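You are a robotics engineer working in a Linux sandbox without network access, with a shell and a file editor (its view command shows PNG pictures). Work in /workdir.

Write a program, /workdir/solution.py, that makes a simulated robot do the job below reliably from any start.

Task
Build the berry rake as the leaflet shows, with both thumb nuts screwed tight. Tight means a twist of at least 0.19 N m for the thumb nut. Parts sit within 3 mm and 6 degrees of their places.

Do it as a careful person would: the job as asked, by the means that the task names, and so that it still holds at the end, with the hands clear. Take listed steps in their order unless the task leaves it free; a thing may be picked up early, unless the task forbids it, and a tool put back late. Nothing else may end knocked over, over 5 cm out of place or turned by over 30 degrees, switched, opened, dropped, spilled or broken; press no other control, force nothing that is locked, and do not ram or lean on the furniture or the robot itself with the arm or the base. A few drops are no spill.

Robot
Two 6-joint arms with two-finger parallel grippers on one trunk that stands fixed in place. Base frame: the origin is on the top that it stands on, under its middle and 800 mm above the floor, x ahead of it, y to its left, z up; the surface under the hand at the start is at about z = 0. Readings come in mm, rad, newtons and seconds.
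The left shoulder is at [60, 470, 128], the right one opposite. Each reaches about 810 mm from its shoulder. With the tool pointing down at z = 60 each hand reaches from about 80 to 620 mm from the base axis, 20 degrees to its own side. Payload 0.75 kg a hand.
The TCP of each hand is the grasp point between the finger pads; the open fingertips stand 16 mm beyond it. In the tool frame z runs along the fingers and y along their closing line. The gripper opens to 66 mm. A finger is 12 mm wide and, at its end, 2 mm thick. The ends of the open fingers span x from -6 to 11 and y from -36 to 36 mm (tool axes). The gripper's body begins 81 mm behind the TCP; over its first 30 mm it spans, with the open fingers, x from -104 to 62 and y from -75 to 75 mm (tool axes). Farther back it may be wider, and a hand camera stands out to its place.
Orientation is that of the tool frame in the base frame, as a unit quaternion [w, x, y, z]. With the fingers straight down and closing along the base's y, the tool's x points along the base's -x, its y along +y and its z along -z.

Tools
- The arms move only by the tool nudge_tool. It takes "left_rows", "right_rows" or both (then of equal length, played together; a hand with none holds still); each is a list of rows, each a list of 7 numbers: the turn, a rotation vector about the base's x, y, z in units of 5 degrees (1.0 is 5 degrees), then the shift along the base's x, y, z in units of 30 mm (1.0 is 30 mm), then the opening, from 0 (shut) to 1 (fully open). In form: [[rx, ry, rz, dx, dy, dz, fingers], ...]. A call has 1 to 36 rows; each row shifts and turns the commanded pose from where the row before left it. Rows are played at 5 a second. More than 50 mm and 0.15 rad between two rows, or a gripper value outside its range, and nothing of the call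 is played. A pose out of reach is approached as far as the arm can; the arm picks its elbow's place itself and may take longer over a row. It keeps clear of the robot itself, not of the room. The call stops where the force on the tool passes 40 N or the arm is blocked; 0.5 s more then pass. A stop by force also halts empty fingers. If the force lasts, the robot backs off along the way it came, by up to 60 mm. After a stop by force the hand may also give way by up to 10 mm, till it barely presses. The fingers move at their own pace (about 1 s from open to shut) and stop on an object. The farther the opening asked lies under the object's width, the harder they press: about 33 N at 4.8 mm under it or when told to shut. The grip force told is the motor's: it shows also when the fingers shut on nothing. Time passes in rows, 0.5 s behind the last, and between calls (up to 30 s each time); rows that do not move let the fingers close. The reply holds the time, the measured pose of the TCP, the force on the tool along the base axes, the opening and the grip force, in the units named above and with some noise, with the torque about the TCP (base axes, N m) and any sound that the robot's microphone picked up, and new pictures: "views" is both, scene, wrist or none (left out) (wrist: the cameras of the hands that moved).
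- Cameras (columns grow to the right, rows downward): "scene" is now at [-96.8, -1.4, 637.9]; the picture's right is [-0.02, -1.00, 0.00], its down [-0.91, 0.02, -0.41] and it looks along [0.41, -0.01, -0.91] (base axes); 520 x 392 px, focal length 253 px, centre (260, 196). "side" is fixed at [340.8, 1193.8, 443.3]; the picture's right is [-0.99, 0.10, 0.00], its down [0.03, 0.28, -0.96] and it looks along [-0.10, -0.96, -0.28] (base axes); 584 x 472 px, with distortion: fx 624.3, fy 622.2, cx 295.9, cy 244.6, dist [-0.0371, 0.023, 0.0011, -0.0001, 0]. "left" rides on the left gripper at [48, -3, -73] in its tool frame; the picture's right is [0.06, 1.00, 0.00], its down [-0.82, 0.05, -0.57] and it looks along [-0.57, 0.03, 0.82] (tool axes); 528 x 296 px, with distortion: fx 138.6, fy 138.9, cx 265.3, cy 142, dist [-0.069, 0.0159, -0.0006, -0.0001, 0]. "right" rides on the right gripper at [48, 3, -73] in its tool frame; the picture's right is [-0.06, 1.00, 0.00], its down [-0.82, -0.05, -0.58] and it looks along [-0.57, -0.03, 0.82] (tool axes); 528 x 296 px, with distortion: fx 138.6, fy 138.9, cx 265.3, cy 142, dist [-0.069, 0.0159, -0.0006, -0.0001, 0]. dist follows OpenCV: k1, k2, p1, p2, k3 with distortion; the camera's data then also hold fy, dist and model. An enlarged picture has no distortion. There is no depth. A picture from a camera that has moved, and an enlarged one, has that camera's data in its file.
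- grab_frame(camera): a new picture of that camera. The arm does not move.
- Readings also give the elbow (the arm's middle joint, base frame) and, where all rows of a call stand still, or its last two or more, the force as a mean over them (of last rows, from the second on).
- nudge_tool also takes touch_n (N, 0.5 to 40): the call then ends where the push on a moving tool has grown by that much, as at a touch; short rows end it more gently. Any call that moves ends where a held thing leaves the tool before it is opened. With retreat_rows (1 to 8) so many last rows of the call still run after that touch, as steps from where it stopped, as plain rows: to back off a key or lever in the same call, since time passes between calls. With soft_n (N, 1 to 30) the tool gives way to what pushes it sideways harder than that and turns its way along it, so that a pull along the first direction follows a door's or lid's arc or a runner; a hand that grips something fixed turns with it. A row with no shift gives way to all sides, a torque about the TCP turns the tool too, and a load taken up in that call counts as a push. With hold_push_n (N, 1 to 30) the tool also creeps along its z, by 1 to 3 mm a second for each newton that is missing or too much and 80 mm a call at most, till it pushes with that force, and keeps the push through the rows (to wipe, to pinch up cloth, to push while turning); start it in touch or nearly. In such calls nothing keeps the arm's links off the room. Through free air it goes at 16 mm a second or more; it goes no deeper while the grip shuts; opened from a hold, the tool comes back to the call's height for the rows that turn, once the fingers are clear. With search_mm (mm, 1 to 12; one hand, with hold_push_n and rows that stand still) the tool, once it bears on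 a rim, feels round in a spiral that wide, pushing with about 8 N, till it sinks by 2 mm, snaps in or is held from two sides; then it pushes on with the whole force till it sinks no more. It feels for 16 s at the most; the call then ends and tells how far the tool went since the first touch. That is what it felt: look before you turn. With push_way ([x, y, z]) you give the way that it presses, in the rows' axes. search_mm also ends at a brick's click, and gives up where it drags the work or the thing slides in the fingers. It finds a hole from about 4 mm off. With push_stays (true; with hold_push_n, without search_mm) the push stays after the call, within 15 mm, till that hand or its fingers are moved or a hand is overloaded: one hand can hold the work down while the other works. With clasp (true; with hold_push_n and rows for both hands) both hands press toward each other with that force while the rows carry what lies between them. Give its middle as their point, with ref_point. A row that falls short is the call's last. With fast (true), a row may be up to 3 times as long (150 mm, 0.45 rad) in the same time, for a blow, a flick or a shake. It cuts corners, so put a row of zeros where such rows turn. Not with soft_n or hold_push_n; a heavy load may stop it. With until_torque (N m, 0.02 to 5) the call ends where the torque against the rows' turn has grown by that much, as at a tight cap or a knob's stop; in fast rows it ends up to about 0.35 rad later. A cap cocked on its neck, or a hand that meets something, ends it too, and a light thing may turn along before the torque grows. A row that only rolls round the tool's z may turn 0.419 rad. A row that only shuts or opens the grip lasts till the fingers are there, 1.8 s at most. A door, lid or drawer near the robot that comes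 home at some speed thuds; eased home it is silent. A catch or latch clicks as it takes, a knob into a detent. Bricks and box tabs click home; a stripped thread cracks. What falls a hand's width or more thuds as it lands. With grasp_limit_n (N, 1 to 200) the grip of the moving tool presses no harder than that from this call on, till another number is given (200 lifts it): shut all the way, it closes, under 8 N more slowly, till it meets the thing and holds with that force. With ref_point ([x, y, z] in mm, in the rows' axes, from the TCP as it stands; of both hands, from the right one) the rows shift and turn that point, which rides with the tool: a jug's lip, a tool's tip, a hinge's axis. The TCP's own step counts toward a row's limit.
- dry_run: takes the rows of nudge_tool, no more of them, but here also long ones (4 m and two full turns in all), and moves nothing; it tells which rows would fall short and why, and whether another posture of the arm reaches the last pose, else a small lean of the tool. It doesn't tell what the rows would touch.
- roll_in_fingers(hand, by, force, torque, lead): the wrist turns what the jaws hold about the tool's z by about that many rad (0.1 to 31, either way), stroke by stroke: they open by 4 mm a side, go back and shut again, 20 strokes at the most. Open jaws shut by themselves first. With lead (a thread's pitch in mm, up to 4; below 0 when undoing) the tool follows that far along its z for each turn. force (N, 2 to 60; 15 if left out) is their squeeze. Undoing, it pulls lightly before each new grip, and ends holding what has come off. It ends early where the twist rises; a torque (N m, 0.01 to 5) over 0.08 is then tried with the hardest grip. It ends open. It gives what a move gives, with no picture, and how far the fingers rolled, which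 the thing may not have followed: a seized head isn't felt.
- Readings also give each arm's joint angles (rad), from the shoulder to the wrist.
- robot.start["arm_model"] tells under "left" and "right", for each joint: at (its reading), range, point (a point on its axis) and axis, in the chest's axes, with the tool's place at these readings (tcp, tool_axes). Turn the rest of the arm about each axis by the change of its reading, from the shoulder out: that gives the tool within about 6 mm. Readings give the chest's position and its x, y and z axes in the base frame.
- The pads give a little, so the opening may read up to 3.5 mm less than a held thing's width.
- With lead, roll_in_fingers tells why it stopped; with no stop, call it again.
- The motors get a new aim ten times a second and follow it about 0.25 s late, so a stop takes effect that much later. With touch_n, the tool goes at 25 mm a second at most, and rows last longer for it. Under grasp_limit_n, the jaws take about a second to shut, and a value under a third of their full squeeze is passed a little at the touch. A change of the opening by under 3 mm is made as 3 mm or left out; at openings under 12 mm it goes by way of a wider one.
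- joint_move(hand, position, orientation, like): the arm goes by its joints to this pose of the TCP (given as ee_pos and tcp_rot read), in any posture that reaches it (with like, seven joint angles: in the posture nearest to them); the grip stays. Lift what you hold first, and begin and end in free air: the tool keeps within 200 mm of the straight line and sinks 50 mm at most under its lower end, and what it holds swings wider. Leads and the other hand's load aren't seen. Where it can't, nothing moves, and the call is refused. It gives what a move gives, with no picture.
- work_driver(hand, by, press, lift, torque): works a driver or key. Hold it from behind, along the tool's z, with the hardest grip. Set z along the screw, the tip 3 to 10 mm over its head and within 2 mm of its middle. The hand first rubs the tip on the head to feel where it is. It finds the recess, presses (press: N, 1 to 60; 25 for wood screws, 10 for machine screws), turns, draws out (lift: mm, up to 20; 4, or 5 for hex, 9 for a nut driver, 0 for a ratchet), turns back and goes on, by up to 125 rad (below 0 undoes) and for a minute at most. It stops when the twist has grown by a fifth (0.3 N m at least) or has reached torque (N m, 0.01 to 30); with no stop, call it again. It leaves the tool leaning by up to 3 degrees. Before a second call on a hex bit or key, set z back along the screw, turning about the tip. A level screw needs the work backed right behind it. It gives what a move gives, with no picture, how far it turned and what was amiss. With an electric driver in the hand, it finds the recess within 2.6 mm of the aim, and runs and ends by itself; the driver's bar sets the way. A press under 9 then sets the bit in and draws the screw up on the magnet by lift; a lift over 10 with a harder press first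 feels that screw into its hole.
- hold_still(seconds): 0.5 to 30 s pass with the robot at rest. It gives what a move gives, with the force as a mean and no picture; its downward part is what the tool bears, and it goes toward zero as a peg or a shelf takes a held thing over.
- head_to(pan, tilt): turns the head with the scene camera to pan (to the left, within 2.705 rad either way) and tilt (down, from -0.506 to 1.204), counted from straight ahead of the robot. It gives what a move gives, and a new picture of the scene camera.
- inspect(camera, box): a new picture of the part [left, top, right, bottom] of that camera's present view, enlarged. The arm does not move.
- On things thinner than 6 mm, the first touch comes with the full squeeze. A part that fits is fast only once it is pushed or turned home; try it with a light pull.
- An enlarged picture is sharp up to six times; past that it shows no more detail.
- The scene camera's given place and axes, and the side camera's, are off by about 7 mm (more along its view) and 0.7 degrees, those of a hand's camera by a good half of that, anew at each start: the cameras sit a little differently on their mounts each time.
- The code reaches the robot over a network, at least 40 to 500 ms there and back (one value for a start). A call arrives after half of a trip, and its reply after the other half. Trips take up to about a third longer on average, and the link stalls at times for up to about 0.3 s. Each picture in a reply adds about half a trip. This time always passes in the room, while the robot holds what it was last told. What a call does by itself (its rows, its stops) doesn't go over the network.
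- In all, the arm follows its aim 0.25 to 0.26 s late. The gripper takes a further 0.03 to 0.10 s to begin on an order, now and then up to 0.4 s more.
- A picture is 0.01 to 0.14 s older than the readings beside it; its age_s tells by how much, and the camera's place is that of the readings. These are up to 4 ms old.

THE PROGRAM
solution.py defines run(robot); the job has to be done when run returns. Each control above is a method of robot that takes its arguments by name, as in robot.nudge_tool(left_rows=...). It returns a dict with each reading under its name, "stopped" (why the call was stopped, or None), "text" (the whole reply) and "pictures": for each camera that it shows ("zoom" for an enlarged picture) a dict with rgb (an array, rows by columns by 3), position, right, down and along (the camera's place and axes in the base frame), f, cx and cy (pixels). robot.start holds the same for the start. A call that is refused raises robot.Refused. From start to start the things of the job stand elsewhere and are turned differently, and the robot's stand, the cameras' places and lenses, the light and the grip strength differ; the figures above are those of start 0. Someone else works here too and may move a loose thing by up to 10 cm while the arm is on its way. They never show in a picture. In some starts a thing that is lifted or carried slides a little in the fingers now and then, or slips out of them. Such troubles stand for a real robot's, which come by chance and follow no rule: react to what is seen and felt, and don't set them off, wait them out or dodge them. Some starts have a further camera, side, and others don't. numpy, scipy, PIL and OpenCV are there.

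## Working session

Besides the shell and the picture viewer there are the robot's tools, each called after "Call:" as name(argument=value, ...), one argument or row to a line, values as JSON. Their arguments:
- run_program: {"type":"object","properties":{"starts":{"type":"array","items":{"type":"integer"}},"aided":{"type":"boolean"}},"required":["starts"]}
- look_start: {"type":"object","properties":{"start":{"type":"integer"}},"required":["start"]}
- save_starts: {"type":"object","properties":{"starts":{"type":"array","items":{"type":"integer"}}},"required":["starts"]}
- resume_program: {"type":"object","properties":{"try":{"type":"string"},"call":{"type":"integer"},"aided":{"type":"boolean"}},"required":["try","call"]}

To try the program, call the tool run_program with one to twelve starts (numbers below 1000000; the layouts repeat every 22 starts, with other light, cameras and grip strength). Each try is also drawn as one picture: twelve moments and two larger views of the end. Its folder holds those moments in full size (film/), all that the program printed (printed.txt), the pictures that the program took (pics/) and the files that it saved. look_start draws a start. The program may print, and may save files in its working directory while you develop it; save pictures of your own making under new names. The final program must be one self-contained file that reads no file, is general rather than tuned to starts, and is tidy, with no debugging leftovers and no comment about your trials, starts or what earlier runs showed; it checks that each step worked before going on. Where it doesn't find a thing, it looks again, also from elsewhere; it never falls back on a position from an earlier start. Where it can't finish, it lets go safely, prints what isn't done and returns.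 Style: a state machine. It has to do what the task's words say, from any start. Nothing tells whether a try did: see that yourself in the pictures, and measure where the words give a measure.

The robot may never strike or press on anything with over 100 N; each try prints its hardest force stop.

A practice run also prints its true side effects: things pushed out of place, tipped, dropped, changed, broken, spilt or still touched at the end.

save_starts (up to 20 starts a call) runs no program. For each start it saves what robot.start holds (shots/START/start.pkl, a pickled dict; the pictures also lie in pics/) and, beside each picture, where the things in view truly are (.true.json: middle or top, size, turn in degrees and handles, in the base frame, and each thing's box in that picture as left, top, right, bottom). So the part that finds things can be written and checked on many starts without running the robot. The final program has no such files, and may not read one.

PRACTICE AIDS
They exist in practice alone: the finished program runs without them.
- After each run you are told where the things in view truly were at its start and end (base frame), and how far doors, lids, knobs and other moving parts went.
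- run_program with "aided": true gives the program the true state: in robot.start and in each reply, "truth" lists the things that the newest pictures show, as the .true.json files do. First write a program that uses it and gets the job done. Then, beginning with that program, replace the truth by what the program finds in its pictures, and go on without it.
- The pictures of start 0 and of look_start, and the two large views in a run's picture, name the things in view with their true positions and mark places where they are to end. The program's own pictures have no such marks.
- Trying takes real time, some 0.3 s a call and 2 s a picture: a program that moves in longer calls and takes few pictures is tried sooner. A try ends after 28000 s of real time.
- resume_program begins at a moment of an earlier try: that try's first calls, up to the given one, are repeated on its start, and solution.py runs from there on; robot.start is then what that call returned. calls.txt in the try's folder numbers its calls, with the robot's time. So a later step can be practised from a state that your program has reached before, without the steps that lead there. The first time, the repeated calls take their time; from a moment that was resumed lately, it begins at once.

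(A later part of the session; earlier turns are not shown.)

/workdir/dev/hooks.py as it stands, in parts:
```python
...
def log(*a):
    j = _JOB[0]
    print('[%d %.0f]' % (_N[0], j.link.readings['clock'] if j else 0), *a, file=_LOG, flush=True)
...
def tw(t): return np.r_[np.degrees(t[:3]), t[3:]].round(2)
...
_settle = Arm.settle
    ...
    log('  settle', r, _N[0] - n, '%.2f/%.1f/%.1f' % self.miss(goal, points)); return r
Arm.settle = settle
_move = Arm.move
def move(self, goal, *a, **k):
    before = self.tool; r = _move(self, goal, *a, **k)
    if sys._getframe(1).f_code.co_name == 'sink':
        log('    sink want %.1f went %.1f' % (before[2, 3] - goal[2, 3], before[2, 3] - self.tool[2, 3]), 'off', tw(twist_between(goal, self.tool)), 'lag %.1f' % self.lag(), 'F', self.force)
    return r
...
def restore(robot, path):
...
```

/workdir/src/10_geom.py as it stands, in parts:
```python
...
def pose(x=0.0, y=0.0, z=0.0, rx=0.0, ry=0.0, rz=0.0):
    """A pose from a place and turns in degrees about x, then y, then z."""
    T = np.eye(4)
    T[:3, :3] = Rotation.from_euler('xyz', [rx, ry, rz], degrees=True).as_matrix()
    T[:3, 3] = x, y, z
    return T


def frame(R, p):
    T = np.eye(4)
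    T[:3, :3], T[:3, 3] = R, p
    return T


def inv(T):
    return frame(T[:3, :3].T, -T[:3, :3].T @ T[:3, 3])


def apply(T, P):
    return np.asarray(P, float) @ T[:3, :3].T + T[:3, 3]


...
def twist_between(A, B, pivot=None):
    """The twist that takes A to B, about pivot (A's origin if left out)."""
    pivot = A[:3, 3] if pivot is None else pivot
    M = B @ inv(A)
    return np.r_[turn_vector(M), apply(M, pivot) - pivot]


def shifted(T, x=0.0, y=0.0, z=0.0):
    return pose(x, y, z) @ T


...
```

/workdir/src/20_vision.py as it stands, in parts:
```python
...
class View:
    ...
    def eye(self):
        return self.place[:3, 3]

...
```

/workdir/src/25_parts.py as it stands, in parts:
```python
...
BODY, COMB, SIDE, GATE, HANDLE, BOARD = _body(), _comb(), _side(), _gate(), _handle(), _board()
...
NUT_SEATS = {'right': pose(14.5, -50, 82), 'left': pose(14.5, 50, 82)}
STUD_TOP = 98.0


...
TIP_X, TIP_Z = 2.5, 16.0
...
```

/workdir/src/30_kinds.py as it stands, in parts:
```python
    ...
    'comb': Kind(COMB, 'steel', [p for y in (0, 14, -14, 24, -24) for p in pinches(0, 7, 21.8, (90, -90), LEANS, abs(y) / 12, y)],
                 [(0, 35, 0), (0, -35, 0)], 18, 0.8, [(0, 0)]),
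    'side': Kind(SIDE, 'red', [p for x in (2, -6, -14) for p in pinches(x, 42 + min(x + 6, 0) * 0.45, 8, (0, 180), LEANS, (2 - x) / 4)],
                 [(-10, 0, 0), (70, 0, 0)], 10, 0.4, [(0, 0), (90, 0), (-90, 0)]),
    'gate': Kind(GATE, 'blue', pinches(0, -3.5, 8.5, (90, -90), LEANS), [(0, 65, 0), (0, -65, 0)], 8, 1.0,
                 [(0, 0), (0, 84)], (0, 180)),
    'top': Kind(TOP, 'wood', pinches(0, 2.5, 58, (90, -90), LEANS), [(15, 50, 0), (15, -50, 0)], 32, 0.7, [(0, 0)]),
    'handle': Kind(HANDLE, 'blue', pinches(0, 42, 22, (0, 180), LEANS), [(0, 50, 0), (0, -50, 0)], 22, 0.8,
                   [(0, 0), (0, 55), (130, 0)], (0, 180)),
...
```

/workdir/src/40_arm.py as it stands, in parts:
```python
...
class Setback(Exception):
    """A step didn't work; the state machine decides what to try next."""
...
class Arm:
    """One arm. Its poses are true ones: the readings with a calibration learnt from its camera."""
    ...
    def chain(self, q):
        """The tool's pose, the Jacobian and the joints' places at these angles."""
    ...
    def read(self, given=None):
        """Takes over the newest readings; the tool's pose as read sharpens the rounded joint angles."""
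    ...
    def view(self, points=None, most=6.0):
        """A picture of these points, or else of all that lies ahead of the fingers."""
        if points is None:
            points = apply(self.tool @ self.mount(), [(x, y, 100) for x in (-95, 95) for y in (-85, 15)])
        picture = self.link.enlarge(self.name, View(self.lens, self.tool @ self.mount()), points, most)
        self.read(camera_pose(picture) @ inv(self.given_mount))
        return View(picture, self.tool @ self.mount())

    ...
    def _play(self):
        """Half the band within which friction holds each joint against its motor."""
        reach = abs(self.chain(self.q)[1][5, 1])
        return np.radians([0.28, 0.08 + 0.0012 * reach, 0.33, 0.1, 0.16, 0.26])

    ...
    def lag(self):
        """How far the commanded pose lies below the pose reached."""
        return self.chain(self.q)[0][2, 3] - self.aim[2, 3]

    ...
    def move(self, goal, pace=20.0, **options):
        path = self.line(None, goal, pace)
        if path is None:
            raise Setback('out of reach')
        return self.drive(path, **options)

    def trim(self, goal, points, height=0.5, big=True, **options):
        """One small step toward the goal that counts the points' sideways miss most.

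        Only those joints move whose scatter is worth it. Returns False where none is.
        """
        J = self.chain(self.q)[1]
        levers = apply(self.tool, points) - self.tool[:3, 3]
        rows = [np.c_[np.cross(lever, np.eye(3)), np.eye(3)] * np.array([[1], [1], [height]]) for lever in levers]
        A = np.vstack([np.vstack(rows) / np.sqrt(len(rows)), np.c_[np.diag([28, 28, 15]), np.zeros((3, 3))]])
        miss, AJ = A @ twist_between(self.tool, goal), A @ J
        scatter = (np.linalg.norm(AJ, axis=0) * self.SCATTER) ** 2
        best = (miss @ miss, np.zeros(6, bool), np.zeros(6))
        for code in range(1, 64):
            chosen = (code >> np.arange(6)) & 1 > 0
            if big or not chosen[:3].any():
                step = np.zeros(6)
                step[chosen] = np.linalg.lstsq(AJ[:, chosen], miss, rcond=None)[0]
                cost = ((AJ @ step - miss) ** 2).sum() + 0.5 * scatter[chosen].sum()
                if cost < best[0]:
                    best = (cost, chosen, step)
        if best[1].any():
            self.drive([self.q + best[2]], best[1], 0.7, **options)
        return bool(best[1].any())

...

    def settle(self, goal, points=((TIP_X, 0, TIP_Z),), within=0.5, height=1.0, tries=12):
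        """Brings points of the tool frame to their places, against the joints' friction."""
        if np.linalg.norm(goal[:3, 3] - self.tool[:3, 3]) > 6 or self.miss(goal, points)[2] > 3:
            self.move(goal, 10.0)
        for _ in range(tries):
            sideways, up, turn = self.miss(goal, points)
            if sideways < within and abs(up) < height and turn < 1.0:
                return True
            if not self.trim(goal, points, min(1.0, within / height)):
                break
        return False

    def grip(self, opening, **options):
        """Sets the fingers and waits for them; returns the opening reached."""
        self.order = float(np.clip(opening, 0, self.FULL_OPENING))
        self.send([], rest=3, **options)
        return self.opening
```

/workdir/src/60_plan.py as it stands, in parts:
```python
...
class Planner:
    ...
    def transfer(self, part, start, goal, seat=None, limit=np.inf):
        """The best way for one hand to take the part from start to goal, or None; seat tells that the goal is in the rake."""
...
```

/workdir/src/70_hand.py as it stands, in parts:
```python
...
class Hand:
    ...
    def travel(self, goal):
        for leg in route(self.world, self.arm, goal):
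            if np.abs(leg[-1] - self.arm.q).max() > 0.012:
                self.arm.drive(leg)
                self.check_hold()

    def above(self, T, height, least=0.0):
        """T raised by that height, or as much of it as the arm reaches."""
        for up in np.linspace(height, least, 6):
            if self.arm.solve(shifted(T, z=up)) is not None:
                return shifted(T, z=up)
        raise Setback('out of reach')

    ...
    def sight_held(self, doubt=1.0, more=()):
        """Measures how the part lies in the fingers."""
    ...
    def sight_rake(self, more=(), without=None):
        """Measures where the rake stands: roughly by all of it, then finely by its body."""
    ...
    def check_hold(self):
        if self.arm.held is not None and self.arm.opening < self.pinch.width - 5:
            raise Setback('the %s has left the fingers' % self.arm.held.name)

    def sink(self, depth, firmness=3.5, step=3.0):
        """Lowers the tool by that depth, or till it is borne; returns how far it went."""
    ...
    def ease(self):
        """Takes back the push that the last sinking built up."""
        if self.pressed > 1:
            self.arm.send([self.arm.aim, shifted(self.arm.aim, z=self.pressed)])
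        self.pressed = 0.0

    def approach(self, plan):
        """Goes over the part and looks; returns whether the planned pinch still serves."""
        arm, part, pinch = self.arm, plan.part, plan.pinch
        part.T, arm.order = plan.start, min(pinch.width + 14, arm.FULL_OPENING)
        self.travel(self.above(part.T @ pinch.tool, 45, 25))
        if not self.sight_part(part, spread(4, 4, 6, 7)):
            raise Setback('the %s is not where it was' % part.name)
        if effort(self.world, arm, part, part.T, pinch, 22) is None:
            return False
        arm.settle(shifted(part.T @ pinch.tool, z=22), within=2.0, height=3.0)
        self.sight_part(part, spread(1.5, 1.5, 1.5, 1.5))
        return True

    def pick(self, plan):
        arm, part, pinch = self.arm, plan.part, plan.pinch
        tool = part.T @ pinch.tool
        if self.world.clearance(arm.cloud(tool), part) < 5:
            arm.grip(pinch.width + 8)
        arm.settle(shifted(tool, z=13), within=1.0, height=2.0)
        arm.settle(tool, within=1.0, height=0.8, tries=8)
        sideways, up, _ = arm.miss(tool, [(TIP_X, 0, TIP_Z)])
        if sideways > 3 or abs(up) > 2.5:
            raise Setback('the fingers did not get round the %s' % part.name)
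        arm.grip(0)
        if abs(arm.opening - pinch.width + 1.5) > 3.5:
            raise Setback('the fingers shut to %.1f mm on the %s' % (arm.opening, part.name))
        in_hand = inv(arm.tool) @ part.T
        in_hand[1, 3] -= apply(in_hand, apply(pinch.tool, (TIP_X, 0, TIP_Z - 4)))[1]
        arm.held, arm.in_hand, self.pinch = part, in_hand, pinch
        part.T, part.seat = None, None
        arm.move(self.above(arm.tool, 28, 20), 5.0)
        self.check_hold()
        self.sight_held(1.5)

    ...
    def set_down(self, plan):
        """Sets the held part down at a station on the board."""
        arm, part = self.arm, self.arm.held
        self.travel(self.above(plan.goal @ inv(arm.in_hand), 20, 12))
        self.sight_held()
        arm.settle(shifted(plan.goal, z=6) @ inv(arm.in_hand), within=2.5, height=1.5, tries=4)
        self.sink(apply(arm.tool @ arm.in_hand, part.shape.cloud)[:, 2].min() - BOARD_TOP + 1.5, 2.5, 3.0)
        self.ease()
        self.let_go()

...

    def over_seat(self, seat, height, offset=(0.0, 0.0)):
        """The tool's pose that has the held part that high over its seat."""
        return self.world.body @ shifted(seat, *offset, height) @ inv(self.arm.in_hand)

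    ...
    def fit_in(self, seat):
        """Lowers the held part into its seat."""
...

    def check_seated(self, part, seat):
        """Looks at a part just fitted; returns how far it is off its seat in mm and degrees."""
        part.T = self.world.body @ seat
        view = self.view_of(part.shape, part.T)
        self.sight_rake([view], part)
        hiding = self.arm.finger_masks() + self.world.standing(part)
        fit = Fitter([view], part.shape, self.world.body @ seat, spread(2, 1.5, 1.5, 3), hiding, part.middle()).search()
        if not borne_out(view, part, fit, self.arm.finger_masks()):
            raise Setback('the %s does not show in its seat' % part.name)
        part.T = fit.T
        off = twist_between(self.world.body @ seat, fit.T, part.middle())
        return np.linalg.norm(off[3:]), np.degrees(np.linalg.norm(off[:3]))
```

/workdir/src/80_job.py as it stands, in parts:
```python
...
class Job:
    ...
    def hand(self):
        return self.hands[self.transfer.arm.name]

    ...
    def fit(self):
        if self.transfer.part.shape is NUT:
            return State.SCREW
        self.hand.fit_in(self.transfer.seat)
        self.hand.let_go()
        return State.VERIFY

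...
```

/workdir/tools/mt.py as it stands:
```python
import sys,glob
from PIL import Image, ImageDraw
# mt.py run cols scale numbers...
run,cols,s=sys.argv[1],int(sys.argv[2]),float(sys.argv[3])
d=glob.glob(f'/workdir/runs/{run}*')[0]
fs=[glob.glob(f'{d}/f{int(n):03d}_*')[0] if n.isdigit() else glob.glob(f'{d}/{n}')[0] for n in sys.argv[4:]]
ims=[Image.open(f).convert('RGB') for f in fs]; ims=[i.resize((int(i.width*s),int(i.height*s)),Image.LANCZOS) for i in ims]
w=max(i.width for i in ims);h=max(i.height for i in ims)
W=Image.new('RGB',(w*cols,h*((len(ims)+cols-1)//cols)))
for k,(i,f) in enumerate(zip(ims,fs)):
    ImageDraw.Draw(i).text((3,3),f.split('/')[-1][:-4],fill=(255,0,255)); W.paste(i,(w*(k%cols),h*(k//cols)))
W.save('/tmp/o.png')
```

View /tmp/o.png

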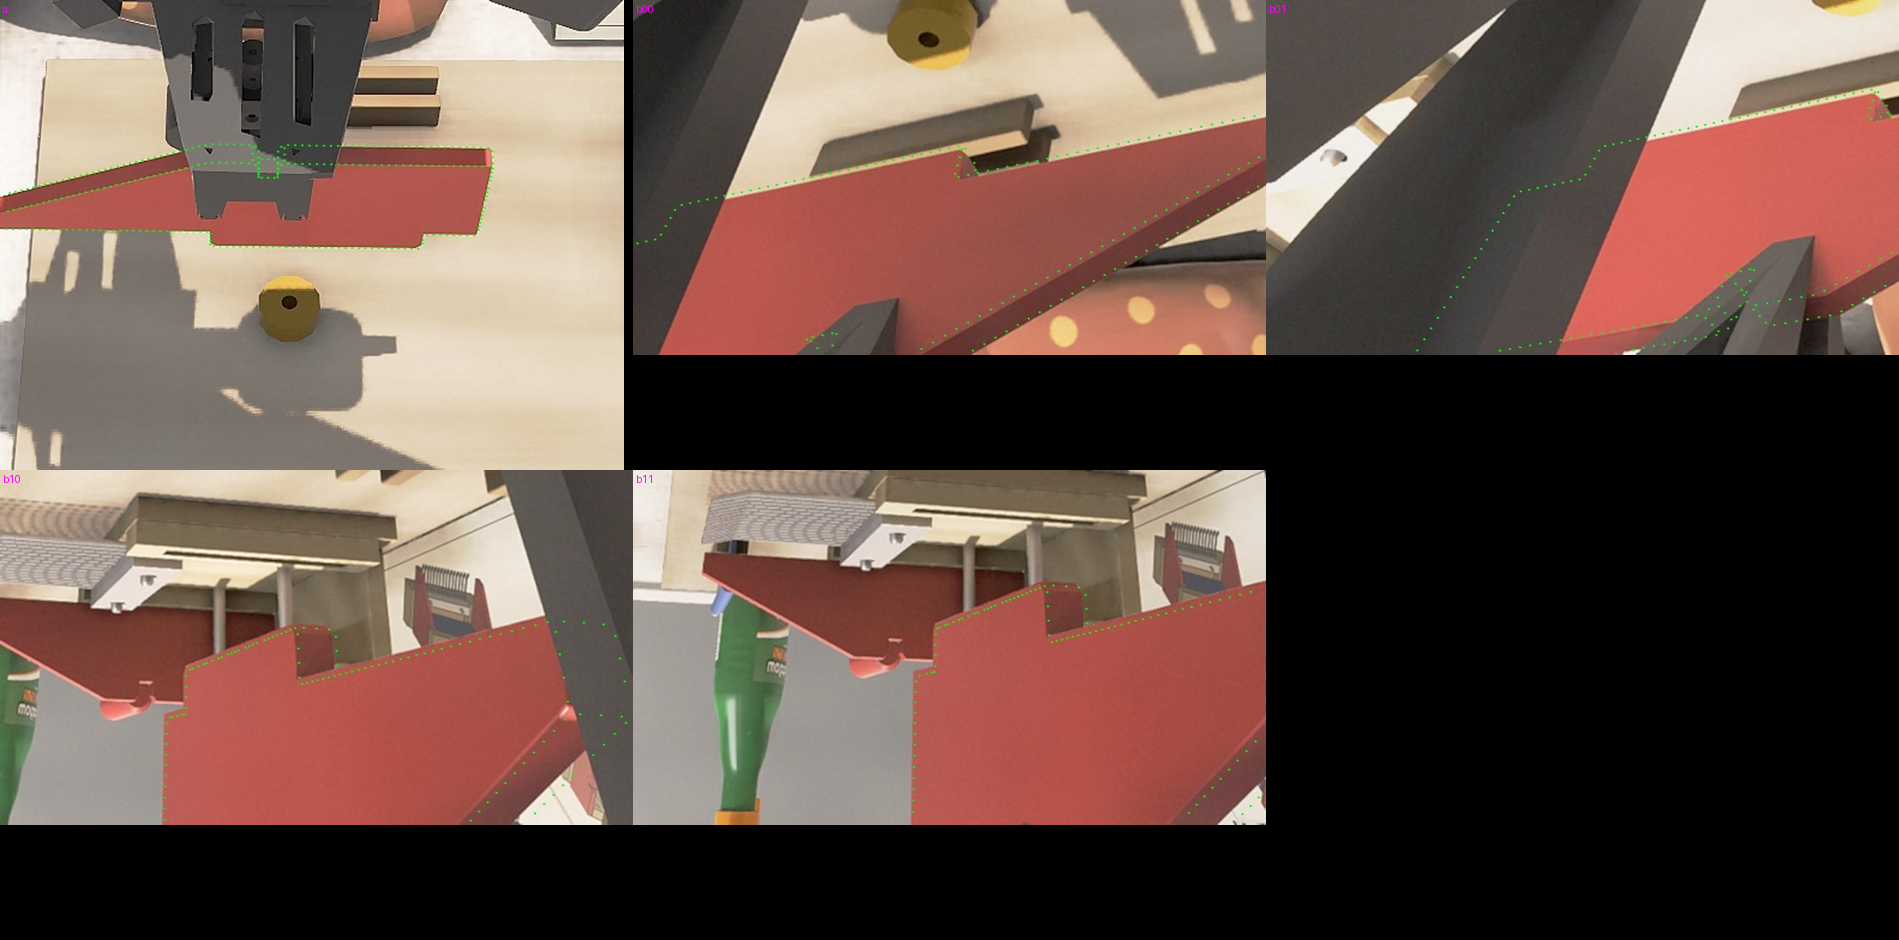

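```bash
cd /workdir && python3 - <<'E'
p='src/40_arm.py'; s=open(p).read()
a=s.index('    def trim('); b=s.index('    def grip(')
s=s[:a]+'''    def misses(self, goal, points, within):
        """The matrix that turns a twist of the tool into the points' moves, in units of their tolerance."""
        levers = apply(self.tool, points) - self.tool[:3, 3]
        return np.vstack([np.c_[np.cross(lever, np.eye(3)), np.eye(3)] / np.array(within)[:, None] for lever in levers])

    def trim(self, goal, points, within):
        """One small step toward the goal, by those joints whose scatter is worth it; False where none is."""
        A = np.vstack([self.misses(goal, points, within) / np.sqrt(len(points)), np.c_[np.eye(3) * 50, np.zeros((3, 3))]])
        miss, AJ = A @ twist_between(self.tool, goal), A @ self.chain(self.q)[1]
        scatter = (np.linalg.norm(AJ, axis=0) * self.SCATTER) ** 2
        best = (miss @ miss, np.zeros(6, bool), np.zeros(6))
        for code in range(1, 64):
            chosen, step = (code >> np.arange(6)) & 1 > 0, np.zeros(6)
            step[chosen] = np.linalg.lstsq(AJ[:, chosen], miss, rcond=None)[0]
            cost = ((AJ @ step - miss) ** 2).sum() + 0.5 * scatter[chosen].sum()
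            if cost < best[0]:
                best = (cost, chosen, step)
        if best[1].any():
            self.drive([self.q + best[2]], best[1], 0.7)
        return bool(best[1].any())

    def settle(self, goal, within, points=((TIP_X, 0, TIP_Z),), tries=12):
        """Brings points of the tool frame to their places, within so many mm along x, y and z, against the joints' friction."""
        miss = twist_between(self.tool, goal)
        if np.linalg.norm(miss[3:]) > 6 or np.linalg.norm(miss[:3]) > 0.05:
            self.move(goal, 10.0)
        for attempt in range(tries):
            miss = twist_between(self.tool, goal)
            leeway = 1 + max(0, attempt - 5) / 10
            if np.abs(self.misses(goal, points, within) @ miss).max() < leeway and np.linalg.norm(miss[:3]) < 0.02 * leeway:
                return True
            if not self.trim(goal, points, within):
                break
        return False

'''+s[b:]
open(p,'w').write(s)
p='src/70_hand.py'; s=open(p).read()
s=s.replace("z=22), within=2.0, height=3.0)","z=22), (2, 2, 3))")
s=s.replace("z=13), within=1.0, height=2.0)","z=13), (1, 1, 2))")
s=s.replace('''        arm.settle(tool, within=1.0, height=0.8, tries=8)
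        sideways, up, _ = arm.miss(tool, [(TIP_X, 0, TIP_Z)])
        if sideways > 3 or abs(up) > 2.5:''','''        arm.settle(tool, (1, 1, 0.8), tries=8)
        if np.abs(twist_between(arm.tool, tool, apply(tool, (TIP_X, 0, TIP_Z)))[3:]).max() > 2.5:''')
s=s.replace("within=2.5, height=1.5, tries=4)","(3, 3, 1.5), tries=4)")
a=s.index('    def over_seat('); b=s.index('    def check_seated(')
s=s[:a]+'''    def holding_at(self, place):
        """The tool's pose that has the held part at this pose in the body's frame."""
        return self.world.body @ place @ inv(self.arm.in_hand)

    def held_points(self, points):
        """Where points of the held part are, in the body's frame."""
        return apply(inv(self.world.body) @ self.arm.tool @ self.arm.in_hand, points)

    def heights_over(self, seat):
        return self.held_points(self.arm.held.kind.marks)[:, 2] - seat[2, 3]

    def sight_both(self):
        close = [self.arm.view()]
        self.sight_held(more=close)
        self.sight_rake(close)

    def line_up(self, place, within, marks=None):
        marks = self.arm.held.kind.marks if marks is None else marks
        return self.arm.settle(self.holding_at(place), within, apply(self.arm.in_hand, marks), 16)

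    def hover(self, place):
        self.travel(self.above(self.holding_at(place), 14, 6))
        self.sight_both()
        self.line_up(shifted(place, z=4), (1.5, 1.5, 1.5))

    def fit_on(self, seat):
        """Lowers the held part over its pegs or studs, or into its notches."""
        kind = self.arm.held.kind
        self.hover(shifted(seat, z=kind.entry))
        for dx, dy in ((0, 0), (0, 0), (1, 0), (-1, 0), (0, 1), (0, -1), (0, 0)):
            self.sight_both()
            self.line_up(shifted(seat, dx, dy, kind.entry + 2), (kind.play, kind.play, 1.0))
            self.sink(self.heights_over(seat).mean() + 0.5)
            self.ease()
            self.check_hold()
            if self.heights_over(seat).mean() < 2.0:
                return
            self.line_up(shifted(seat, z=kind.entry + 4), (1.5, 1.5, 1.5))
        raise Setback('the %s does not go on' % self.arm.held.name)

    def slot_in(self, seat):
        """Dips the tongue's front corner into the slot, slides it to the slot's end and lets the rest down."""
        arm, front = self.arm, SIDE_TONGUE[0]

        def dipped(pitch, back, depth, aside=0.0):
            return seat @ pose(front[0] + back, aside, SLOT_DEPTH - depth) @ pose(ry=-pitch) @ pose(-front[0])

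        self.hover(dipped(5, 4, 0))
        for aside in (0, 0, 0.6, -0.6, 0, 1.1, -1.1, 0, 0.6, -0.6):
            self.sight_both()
            self.line_up(dipped(5, 4, -1.5, aside), (1.5, 0.35, 0.9), [front, (15, 0, 0)])
            self.sink(self.heights_over(seat)[0] - SLOT_DEPTH + 4.5)
            self.ease()
            self.check_hold()
            if self.heights_over(seat)[0] < SLOT_DEPTH - 2.5:
                for pitch, back, depth in ((5, 1.5, 4.5), (5, -1, 4.5), (3.5, -1.5, 4.5), (2, -2, 4.5), (0, -2, 5)):
                    arm.move(self.holding_at(dipped(pitch, back, depth, aside)))
                self.sink(self.heights_over(seat).mean() + 0.3)
                self.ease()
                self.sight_held()
                if self.heights_over(seat).max() < 3.5:
                    return
            arm.move(shifted(arm.tool, z=SLOT_DEPTH + 4 - self.heights_over(seat).min()), 4.0)
        raise Setback('the %s does not go in' % arm.held.name)

'''+s[b:]
open(p,'w').write(s)
p='src/25_parts.py'; s=open(p).read()
s=s.replace("STUD_TOP = 98.0\n","SIDE_TONGUE = [(-10, 0, 0), (70, 0, 0)]\nSLOT_DEPTH = 10.0\n")
open(p,'w').write(s)
p='src/30_kinds.py'; s=open(p).read()
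s=s.replace("[(-10, 0, 0), (70, 0, 0)], 10, 0.4,","SIDE_TONGUE, SLOT_DEPTH, 0.4,")
s=s.replace("18, 0.8,","18, 0.6,").replace("8, 1.0,","8, 0.9,").replace("32, 0.7,","32, 0.5,").replace("22, 0.8,","22, 0.6,")
open(p,'w').write(s)
p='src/80_job.py'; s=open(p).read()
s=s.replace('''        self.hand.fit_in(self.transfer.seat)
''','''        (self.hand.slot_in if self.transfer.part.shape is SIDE else self.hand.fit_on)(self.transfer.seat)
''')
open(p,'w').write(s)
p='dev/hooks.py'; s=open(p).read()
a=s.index('def settle('); b=s.index('Arm.settle = settle')
s=s[:a]+'''def settle(self, goal, within, points=((TIP_X, 0, TIP_Z),), *a, **k):
    n = _N[0]; r = _settle(self, goal, within, points, *a, **k)
    if not r or _N[0] - n > 3 or min(within) < 0.8: log('  settle', r, _N[0] - n, (apply(self.tool, points) - apply(goal, points)).round(1).tolist())
    return r
_drive = Arm.drive; _DR = open('drives.pkl', 'wb')
def drive(self, path, chosen=None, *a, **k):
    q0, aim0, s0 = self.q, self.aim, self.slack; r = _drive(self, path, chosen, *a, **k)
    pickle.dump(dict(arm=self.name, n=_N[0], who=sys._getframe(2).f_code.co_name, q0=q0, q1=self.q, want=path[-1], rows=len(path), chosen=chosen, s0=s0, aim0=aim0, aim1=self.aim, play=self._play(), F=self.force), _DR); _DR.flush()
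    return r
Arm.drive = drive
'''+s[b:]
s=s.replace("if sys._getframe(1).f_code.co_name == 'sink':\n        log('    sink want","if sys._getframe(1).f_code.co_name in ('sink', 'slot_in'):\n        log('    ', sys._getframe(1).f_code.co_name, 'want")
s=s.replace("'want %.1f went %.1f'","'%.1f>%.1f'").replace("'off', tw(twist_between(goal, self.tool)), 'lag %.1f' % self.lag(), 'F', self.force)","tw(twist_between(goal, self.tool))[3:5].round(1), 'F', self.force.round(0))")
open(p,'w').write(s)
E
cat > dev/x1.py <<'E'
def run(robot):
    job, st = restore(robot, '/workdir/runs/010_start16/state_216.pkl')
    job.run(st)
E
cat > tools/lg.sh <<'E'
#!/bin/bash
# lg.sh run [from-pattern] : compact log
sed -n "/${2:-.}/,\$p" /workdir/runs/$1*/log.txt | grep -v "confirm\|CHOOSE\|LOCATE\|== PLAN" | sed 's/match /m/; s/\.jpg//; s/  */ /g; s/\[ /[/g; s/^\[\([0-9]*\) [0-9]*\]/\1/; s/ fit f/ f/; s/sight_//' | cut -c1-${W:-130}
E
chmod +x tools/lg.sh; ./build.sh dev/hooks.py dev/x1.py
```

```text
(no output)
```

Call:
resume_program(
  try="010_start16",
  call=216,
)

```text
start 16: the program ran to its end; ended at 676 s after 242 calls; force stops 0; side effects: rake nut is still touched; picture: runs/012_start16/film.png
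truly, at the start (base frame, mm): steel comb middle [263.0, -105.0, 20.0], turned -90.0 degrees; red side middle [383.0, -15.0, 41.0], turned -90.0 degrees; red side middle [328.0, -15.0, 41.0], turned -90.0 degrees; blue gate middle [223.0, -405.0, 30.0], turned -90.0 degrees; top board middle [363.0, -427.0, 28.0], turned -90.0 degrees; rake handle middle [346.0, -555.0, 42.0], turned 0.0 degrees; thumb nut middle [175.0, -82.0, 10.0], turned -19.0 degrees; thumb nut middle [271.0, -16.0, 21.0], turned 47.0 degrees; measuring jug middle [475.0, 440.0, 73.0], turned 0.0 degrees; plant label middle [328.0, 435.0, 1.0], turned -90.0 degrees; ball of twine middle [316.0, 347.0, 35.0], turned -96.0 degrees; dry leaf middle [426.0, 639.0, 2.0], turned -48.0 degrees; potting scoop middle [220.0, 346.0, 21.0], turned -91.0 degrees; measuring spoon middle [510.0, 306.0, 4.0], turned -25.0 degrees; small spray bottle trigger middle [280.0, -714.0, 180.0], turned to -0.0 degrees (shut 0.0, open 20.0); mycorrhizae pouch middle [459.0, 178.0, 54.0], turned -121.0 degrees
truly, at the end (base frame, mm): steel comb middle [246.0, -257.0, 30.0], turned -90.0 degrees; red side middle [292.0, -191.0, 51.0], turned 0.0 degrees; red side middle [292.0, -323.0, 51.0], turned 0.0 degrees; blue gate middle [303.0, -257.0, 60.0], turned -90.0 degrees; top board middle [324.0, -257.0, 84.0], turned -90.0 degrees; rake handle middle [338.0, -257.0, 118.0], turned -90.0 degrees; thumb nut middle [175.0, -82.0, 10.0], turned -19.0 degrees; thumb nut middle [270.0, -15.0, 47.0], turned 46.0 degrees; rake parts board middle [298.0, -255.0, 15.0], turned -90.0 degrees; rake body middle [324.0, -257.0, 62.0], turned -90.0 degrees; mycorrhizae pouch middle [459.0, 178.0, 54.0], turned -121.0 degrees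; pouch top middle [519.0, 143.0, 127.0]; potting scoop middle [220.0, 346.0, 21.0], turned -91.0 degrees; ball of twine middle [316.0, 347.0, 35.0], turned -96.0 degrees; plant label middle [328.0, 435.0, 1.0], turned -90.0 degrees; measuring jug middle [475.0, 440.0, 73.0], turned 0.0 degrees
truly, parts that move: small spray bottle trigger turns from 0 (shut) to 20 (open) degrees: -0 at the start, -0 to -0 on the way, -0 at the end
```

```bash
cd /workdir && tools/lg.sh 012 | head -140
```

```text
216 == FIT 
221 f001_held m0.61 n 210 [-0.12 0.28 0.04 -0.44 0.06 0.25]
222 f002_rake m0.55 n 1117 [-0.12 0.62 -0.16 1.04 0.02 -0.17]
225 f003_held m0.57 n 209 [-0.15 -0.47 0.19 0.7 -0.15 -0.75]
226 f004_rake m0.53 n 1127 [-0.1 0.24 -0.14 0.34 -0.05 0.1 ]
228 settle True 2 [[-1.3, -0.2, -0.6], [-1.3, -0.2, -0.7]]
229 sink 3.0>1.3 [0.7 1. ] F [1. 1. 3.]
230 sink 3.0>0.2 [0.7 1. ] F [-1. -3. 7.]
232 slot_in -5.7>-5.5 [-0.2 -0.4] F [1. 1. -5.]
234 f005_held m0.60 n 210 [0.05 0.64 -0.05 -0.68 0.13 0.9 ]
235 f006_rake m0.54 n 1116 [-0.07 0.24 -0.16 0.09 -0.37 -0.4 ]
239 settle True 4 [[0.3, 0.1, -0.1], [0.3, 0.1, -0.3]]
240 sink 3.0>0.6 [1. 1.] F [0. 0. 5.]
241 sink 3.0>0.0 [1.2 1.1] F [-1. 0. 10.]
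243 slot_in -3.3>-1.5 [-1.4 -1.8] F [0. 0. -4.]
245 f007_held m0.60 n 209 [-0.08 -0.73 0.15 1.13 -0.23 -1.25]
246 f008_rake m0.54 n 1112 [0.01 0.2 -0.09 0.37 -0.26 -0.12]
247 settle True 1 [[1.0, 0.2, 0.4], [1.0, 0.2, 0.5]]
248 sink 3.0>1.8 [0. 0.2] F [2. 1. 2.]
249 sink 3.0>0.6 [0.5 0.5] F [-0. 0. 4.]
251 slot_in -5.3>-5.8 [0.8 1.1] F [-1. 1. -5.]
253 f009_held m0.59 n 212 [-0.14 0.08 -0.09 0.23 0. -0.14]
254 f010_rake m0.53 n 1144 [-0.12 0.16 -0.08 0.35 -0.2 -0. ]
259 settle True 5 [[0.4, 0.0, -0.5], [0.4, 0.1, -0.4]]
260 sink 3.0>0.1 [1.6 1.6] F [1. 0. 2.]
261 sink 3.0>3.0 [-1.5 -0.8] F [-0. 0. 1.]
262 sink 2.7>4.1 [0.1 -0.3] F [-4. -5. -0.]
263 slot_in -1.7>-1.4 [1.3 0.2] F [4. 6. -1.]
264 slot_in -0.4>-2.0 [1.2 -0.6] F [6. 6. -2.]
265 slot_in 1.9>1.8 [-0.3 -1.8] F [-4. -4. -1.]
266 slot_in 0.4>1.2 [0.3 -0.7] F [-4. -5. -1.]
267 slot_in 0.2>0.4 [-0. -0.5] F [-4. -6. -1.]
268 sink 3.0>1.5 [0.9 1.3] F [0. -1. 2.]
269 sink 3.0>1.9 [0.5 1.4] F [1. 1. 2.]
270 sink 2.1>1.6 [0.2 1. ] F [1. 3. 4.]
271 f011_held m0.58 n 123 [-0.05 -0.33 0.17 0.04 0. -0.01]
272 grip 16.0 -> 15.8 force 0
273 == VERIFY 
275 f012_rake m0.60 n 1326 [0.01 0.27 -0.16 -1.34 0.53 0.07]
275 f013_check_seated m0.64 n 132 [-0.04 -0.91 0.24 -0.33 -0.3 -0.96]
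275 PRINT the far side sits 1.1 mm and 0.9 degrees off its place
279 == PICK gate right cost 0.0 lean 0 yaw 90 ->[303.18 -259.46 72.55]
282 f015_part m0.64 n 109 [0.42 0.09 -0.16 -0.16 0.23 -1.58]
284 f016_part m0.68 n 110 [0.02 -0.08 0.05 -0.3 -0.26 0.18]
287 grip 0.0 -> 6.8 force 33
289 f017_held m0.66 n 94 [0.82 0.07 -0.01 0.12 -0.27 -0.01]
289 == FIT 
294 f018_held m0.75 n 163 [-0.59 -0.14 -0.15 -0.07 0.03 0.64]
295 f019_rake m0.63 n 1282 [0.19 -0.11 0.14 -0.58 0.42 0.13]
298 f020_held m0.75 n 158 [-0.11 -0.09 -0.02 -0.03 0.03 0.28]
299 f021_rake m0.60 n 1244 [0.17 0.42 -0.06 0.21 0.06 0.42]
303 settle True 4 [[0.8, -0.5, -0.8], [0.2, -0.5, -0.6]]
304 sink 3.0>2.4 [1.4 0.8] F [-1. -0. 3.]
305 sink 3.0>4.1 [0. -0.4] F [2. 2. 2.]
306 sink 3.0>2.6 [-0.9 0.4] F [-0. -2. 2.]
307 sink 1.0>0.2 [-0.6 0.2] F [-3. -1. 3.]
308 grip 16.5 -> 17.2 force 0
309 == VERIFY 
311 f022_rake m0.63 n 1308 [0.2 0.07 0.06 -0.22 0.18 0.11]
311 f023_check_seated m0.64 n 113 [0.08 -0.08 -0.27 -0.19 -0.07 -0.05]
311 PRINT the gate sits 0.2 mm and 0.3 degrees off its place
315 == PICK top right cost 3.3 lean 0 yaw 90 ->[323.46 -259.05 78.31]
318 f025_part m0.79 n 161 [0.3 0.29 -0.03 -0.19 0.06 0.17]
320 f026_part m0.77 n 150 [-0.01 0.06 0.01 0.08 -0.26 0.04]
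324 grip 0.0 -> 56.8 force 34
326 f027_held m0.67 n 143 [-0.01 -0.13 -0.05 0.17 -0.1 0.03]
326 == FIT 
331 f028_held m0.68 n 227 [-0.23 -0.02 -0.12 -0.04 0.03 0.06]
332 f029_rake m0.69 n 716 [0.54 0.22 0.19 -0.15 0.43 0.89]
335 f030_held m0.69 n 227 [-0.12 -0.17 0.03 0. 0.01 0.1 ]
336 f031_rake m0.70 n 700 [-0.07 -0.06 0.13 2.37 -0.21 0.75]
344 settle True 8 [[-0.5, -0.4, 0.1], [-0.6, -0.4, -0.2]]
345 sink 3.0>2.6 [-0.2 -0.2] F [0. 1. 4.]
346 sink 3.0>0.7 [-0.4 -0.2] F [-0. 1. 10.]
347 sink 3.0>6.0 [-0.6 -0.1] F [1. 2. 3.]
348 sink 3.0>3.2 [-0.5 0.1] F [-0. 1. 3.]
349 sink 3.0>3.2 [-0.3 0.5] F [-1. 1. 3.]
350 sink 3.0>3.1 [0.4 0. ] F [-1. -0. 4.]
351 sink 3.0>1.9 [0.5 -0.3] F [1. 2. 9.]
352 sink 3.0>0.1 [0.5 -0.4] F [1. 0. 12.]
353 sink 3.0>4.4 [0.4 0.2] F [1. -2. 5.]
354 sink 3.0>1.1 [0.3 0.4] F [-1. -1. 9.]
355 sink 3.0>4.7 [-0.2 0.1] F [1. -0. 5.]
356 sink 3.0>3.8 [-0.5 -0.2] F [2. 2. 4.]
357 grip 66.0 -> 66.0 force 0
358 == VERIFY 
360 f032_rake m0.69 n 901 [-0.04 -0.05 -0.14 -0.69 -0.5 -0.59]
360 f033_check_seated m0.68 n 140 [0.02 -0.27 0.06 -0.34 0.26 -0.22]
360 PRINT the top sits 0.5 mm and 0.3 degrees off its place
364 == PICK handle right cost 0.0 lean 0 yaw 90 ->[339.42 -259.07 88.82]
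367 f035_part m0.72 n 246 [-0.05 -0.1 -0.09 0.43 0.36 0.97]
370 f036_part m0.73 n 255 [0.05 -0.04 -0.01 0. -0.11 -0.22]
376 grip 0.0 -> 20.8 force 33
378 f037_held m0.74 n 244 [0.13 -0.07 -0.06 0.07 -0.03 -0.11]
378 == FIT 
383 f038_held m0.63 n 482 [0.11 -0.22 0.04 -0.02 -0.04 -0.16]
384 f039_rake m0.55 n 627 [0.23 -0.7 0.04 0.41 0.53 1. ]
387 f040_held m0.65 n 485 [-0.02 0.1 -0.01 0.06 -0.01 0.04]
388 f041_rake m0.55 n 593 [0.1 -0.16 0.07 0.44 -0.02 0.54]
397 settle True 9 [[-0.2, -0.2, 0.1], [-0.4, -0.2, -0.1]]
398 sink 3.0>1.9 [0.5 0.1] F [0. 1. 3.]
399 sink 3.0>2.1 [0.1 -0.1] F [2. 1. 4.]
400 sink 3.0>3.4 [0.4 -0.1] F [-0. -1. 1.]
401 sink 3.0>2.8 [0.4 -0.5] F [1. 2. 2.]
402 sink 3.0>2.9 [0.3 -0.3] F [2. 1. 2.]
403 sink 3.0>2.1 [0.1 -0.3] F [2. -0. 2.]
404 sink 3.0>2.9 [0. -0.1] F [2. -0. 2.]
405 sink 3.0>2.8 [-0.2 0.3] F [2. 1. 3.]
406 sink 3.0>0.3 [-0.3 0.4] F [1. 1. 11.]
407 sink 3.0>0.2 [-0.4 0.5] F [-0. 1. 15.]
412 f042_held m0.62 n 482 [-0.24 -1.09 -0.03 -0.08 0.01 0.05]
413 f043_rake m0.56 n 581 [-0.01 0.05 0.23 -1.76 -0.28 0.01]
420 settle True 7 [[-0.2, -0.6, -0.1], [-0.2, -0.6, -0.2]]
421 sink 3.0>1.1 [0.9 0.5] F [0. 0. 2.]
422 sink 3.0>1.8 [0.8 0.6] F [0. 0. 2.]
423 sink 3.0>2.7 [0.4 0. ] F [1. -0. 3.]
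424 sink 3.0>3.2 [0.3 -0.2] F [4. 2. 3.]
425 sink 3.0>2.1 [0.1 -0.1] F [1. 1. 3.]
426 sink 3.0>2.9 [0.1 -0.3] F [2. 1. 2.]
427 sink 3.0>4.7 [-0.3 0. ] F [3. -0. 3.]
428 sink 3.0>2.2 [-0.2 -0.1] F [0. 0. 3.]
429 sink 3.0>0.2 [-0.1 -0. ] F [2. 2. 10.]
430 sink 3.0>0.0 [0.8 -0. ] F [0. -0. 15.]
432 grip 30.0 -> 29.8 force 0
433 == VERIFY 
435 f044_rake m0.58 n 836 [0.02 0.35 0.06 -1.53 -0.72 0.13]
435 f045_check_seated m0.69 n 248 [-0.2 0.29 0.15 -0.45 -0.29 -0.09]
435 PRINT the handle sits 0.5 mm and 0.4 degrees off its place
440 == PICK second nut right cost 0.0 lean 0 yaw 91 ->[336.53 -310.43 95.12]
443 f048_part m0.74 n 61 [-0.07 0.07 -0.45 -1.2 -0.05 1.3 ]
446 f049_part m0.66 n 61 [0. 0.1 -0.16 0.15 -0.05 0.19]
455 settle True 7 [[-0.5, -1.0, -0.8]]
456 grip 0.0 -> 24.2 force 33
458 f050_held m0.66 n 55 [0.41 -0.23 -0.05 0.07 -0. -0.48]
458 == FIT 
458 == SCREW 
```

```bash
cd /workdir && tail -2 runs/012*/calls.txt; python3 tools/mt.py 012 3 0.8 10 29 31 41 43 50
```

```text
457 675.1 s nudge_tool
458 675.5 s inspect
```

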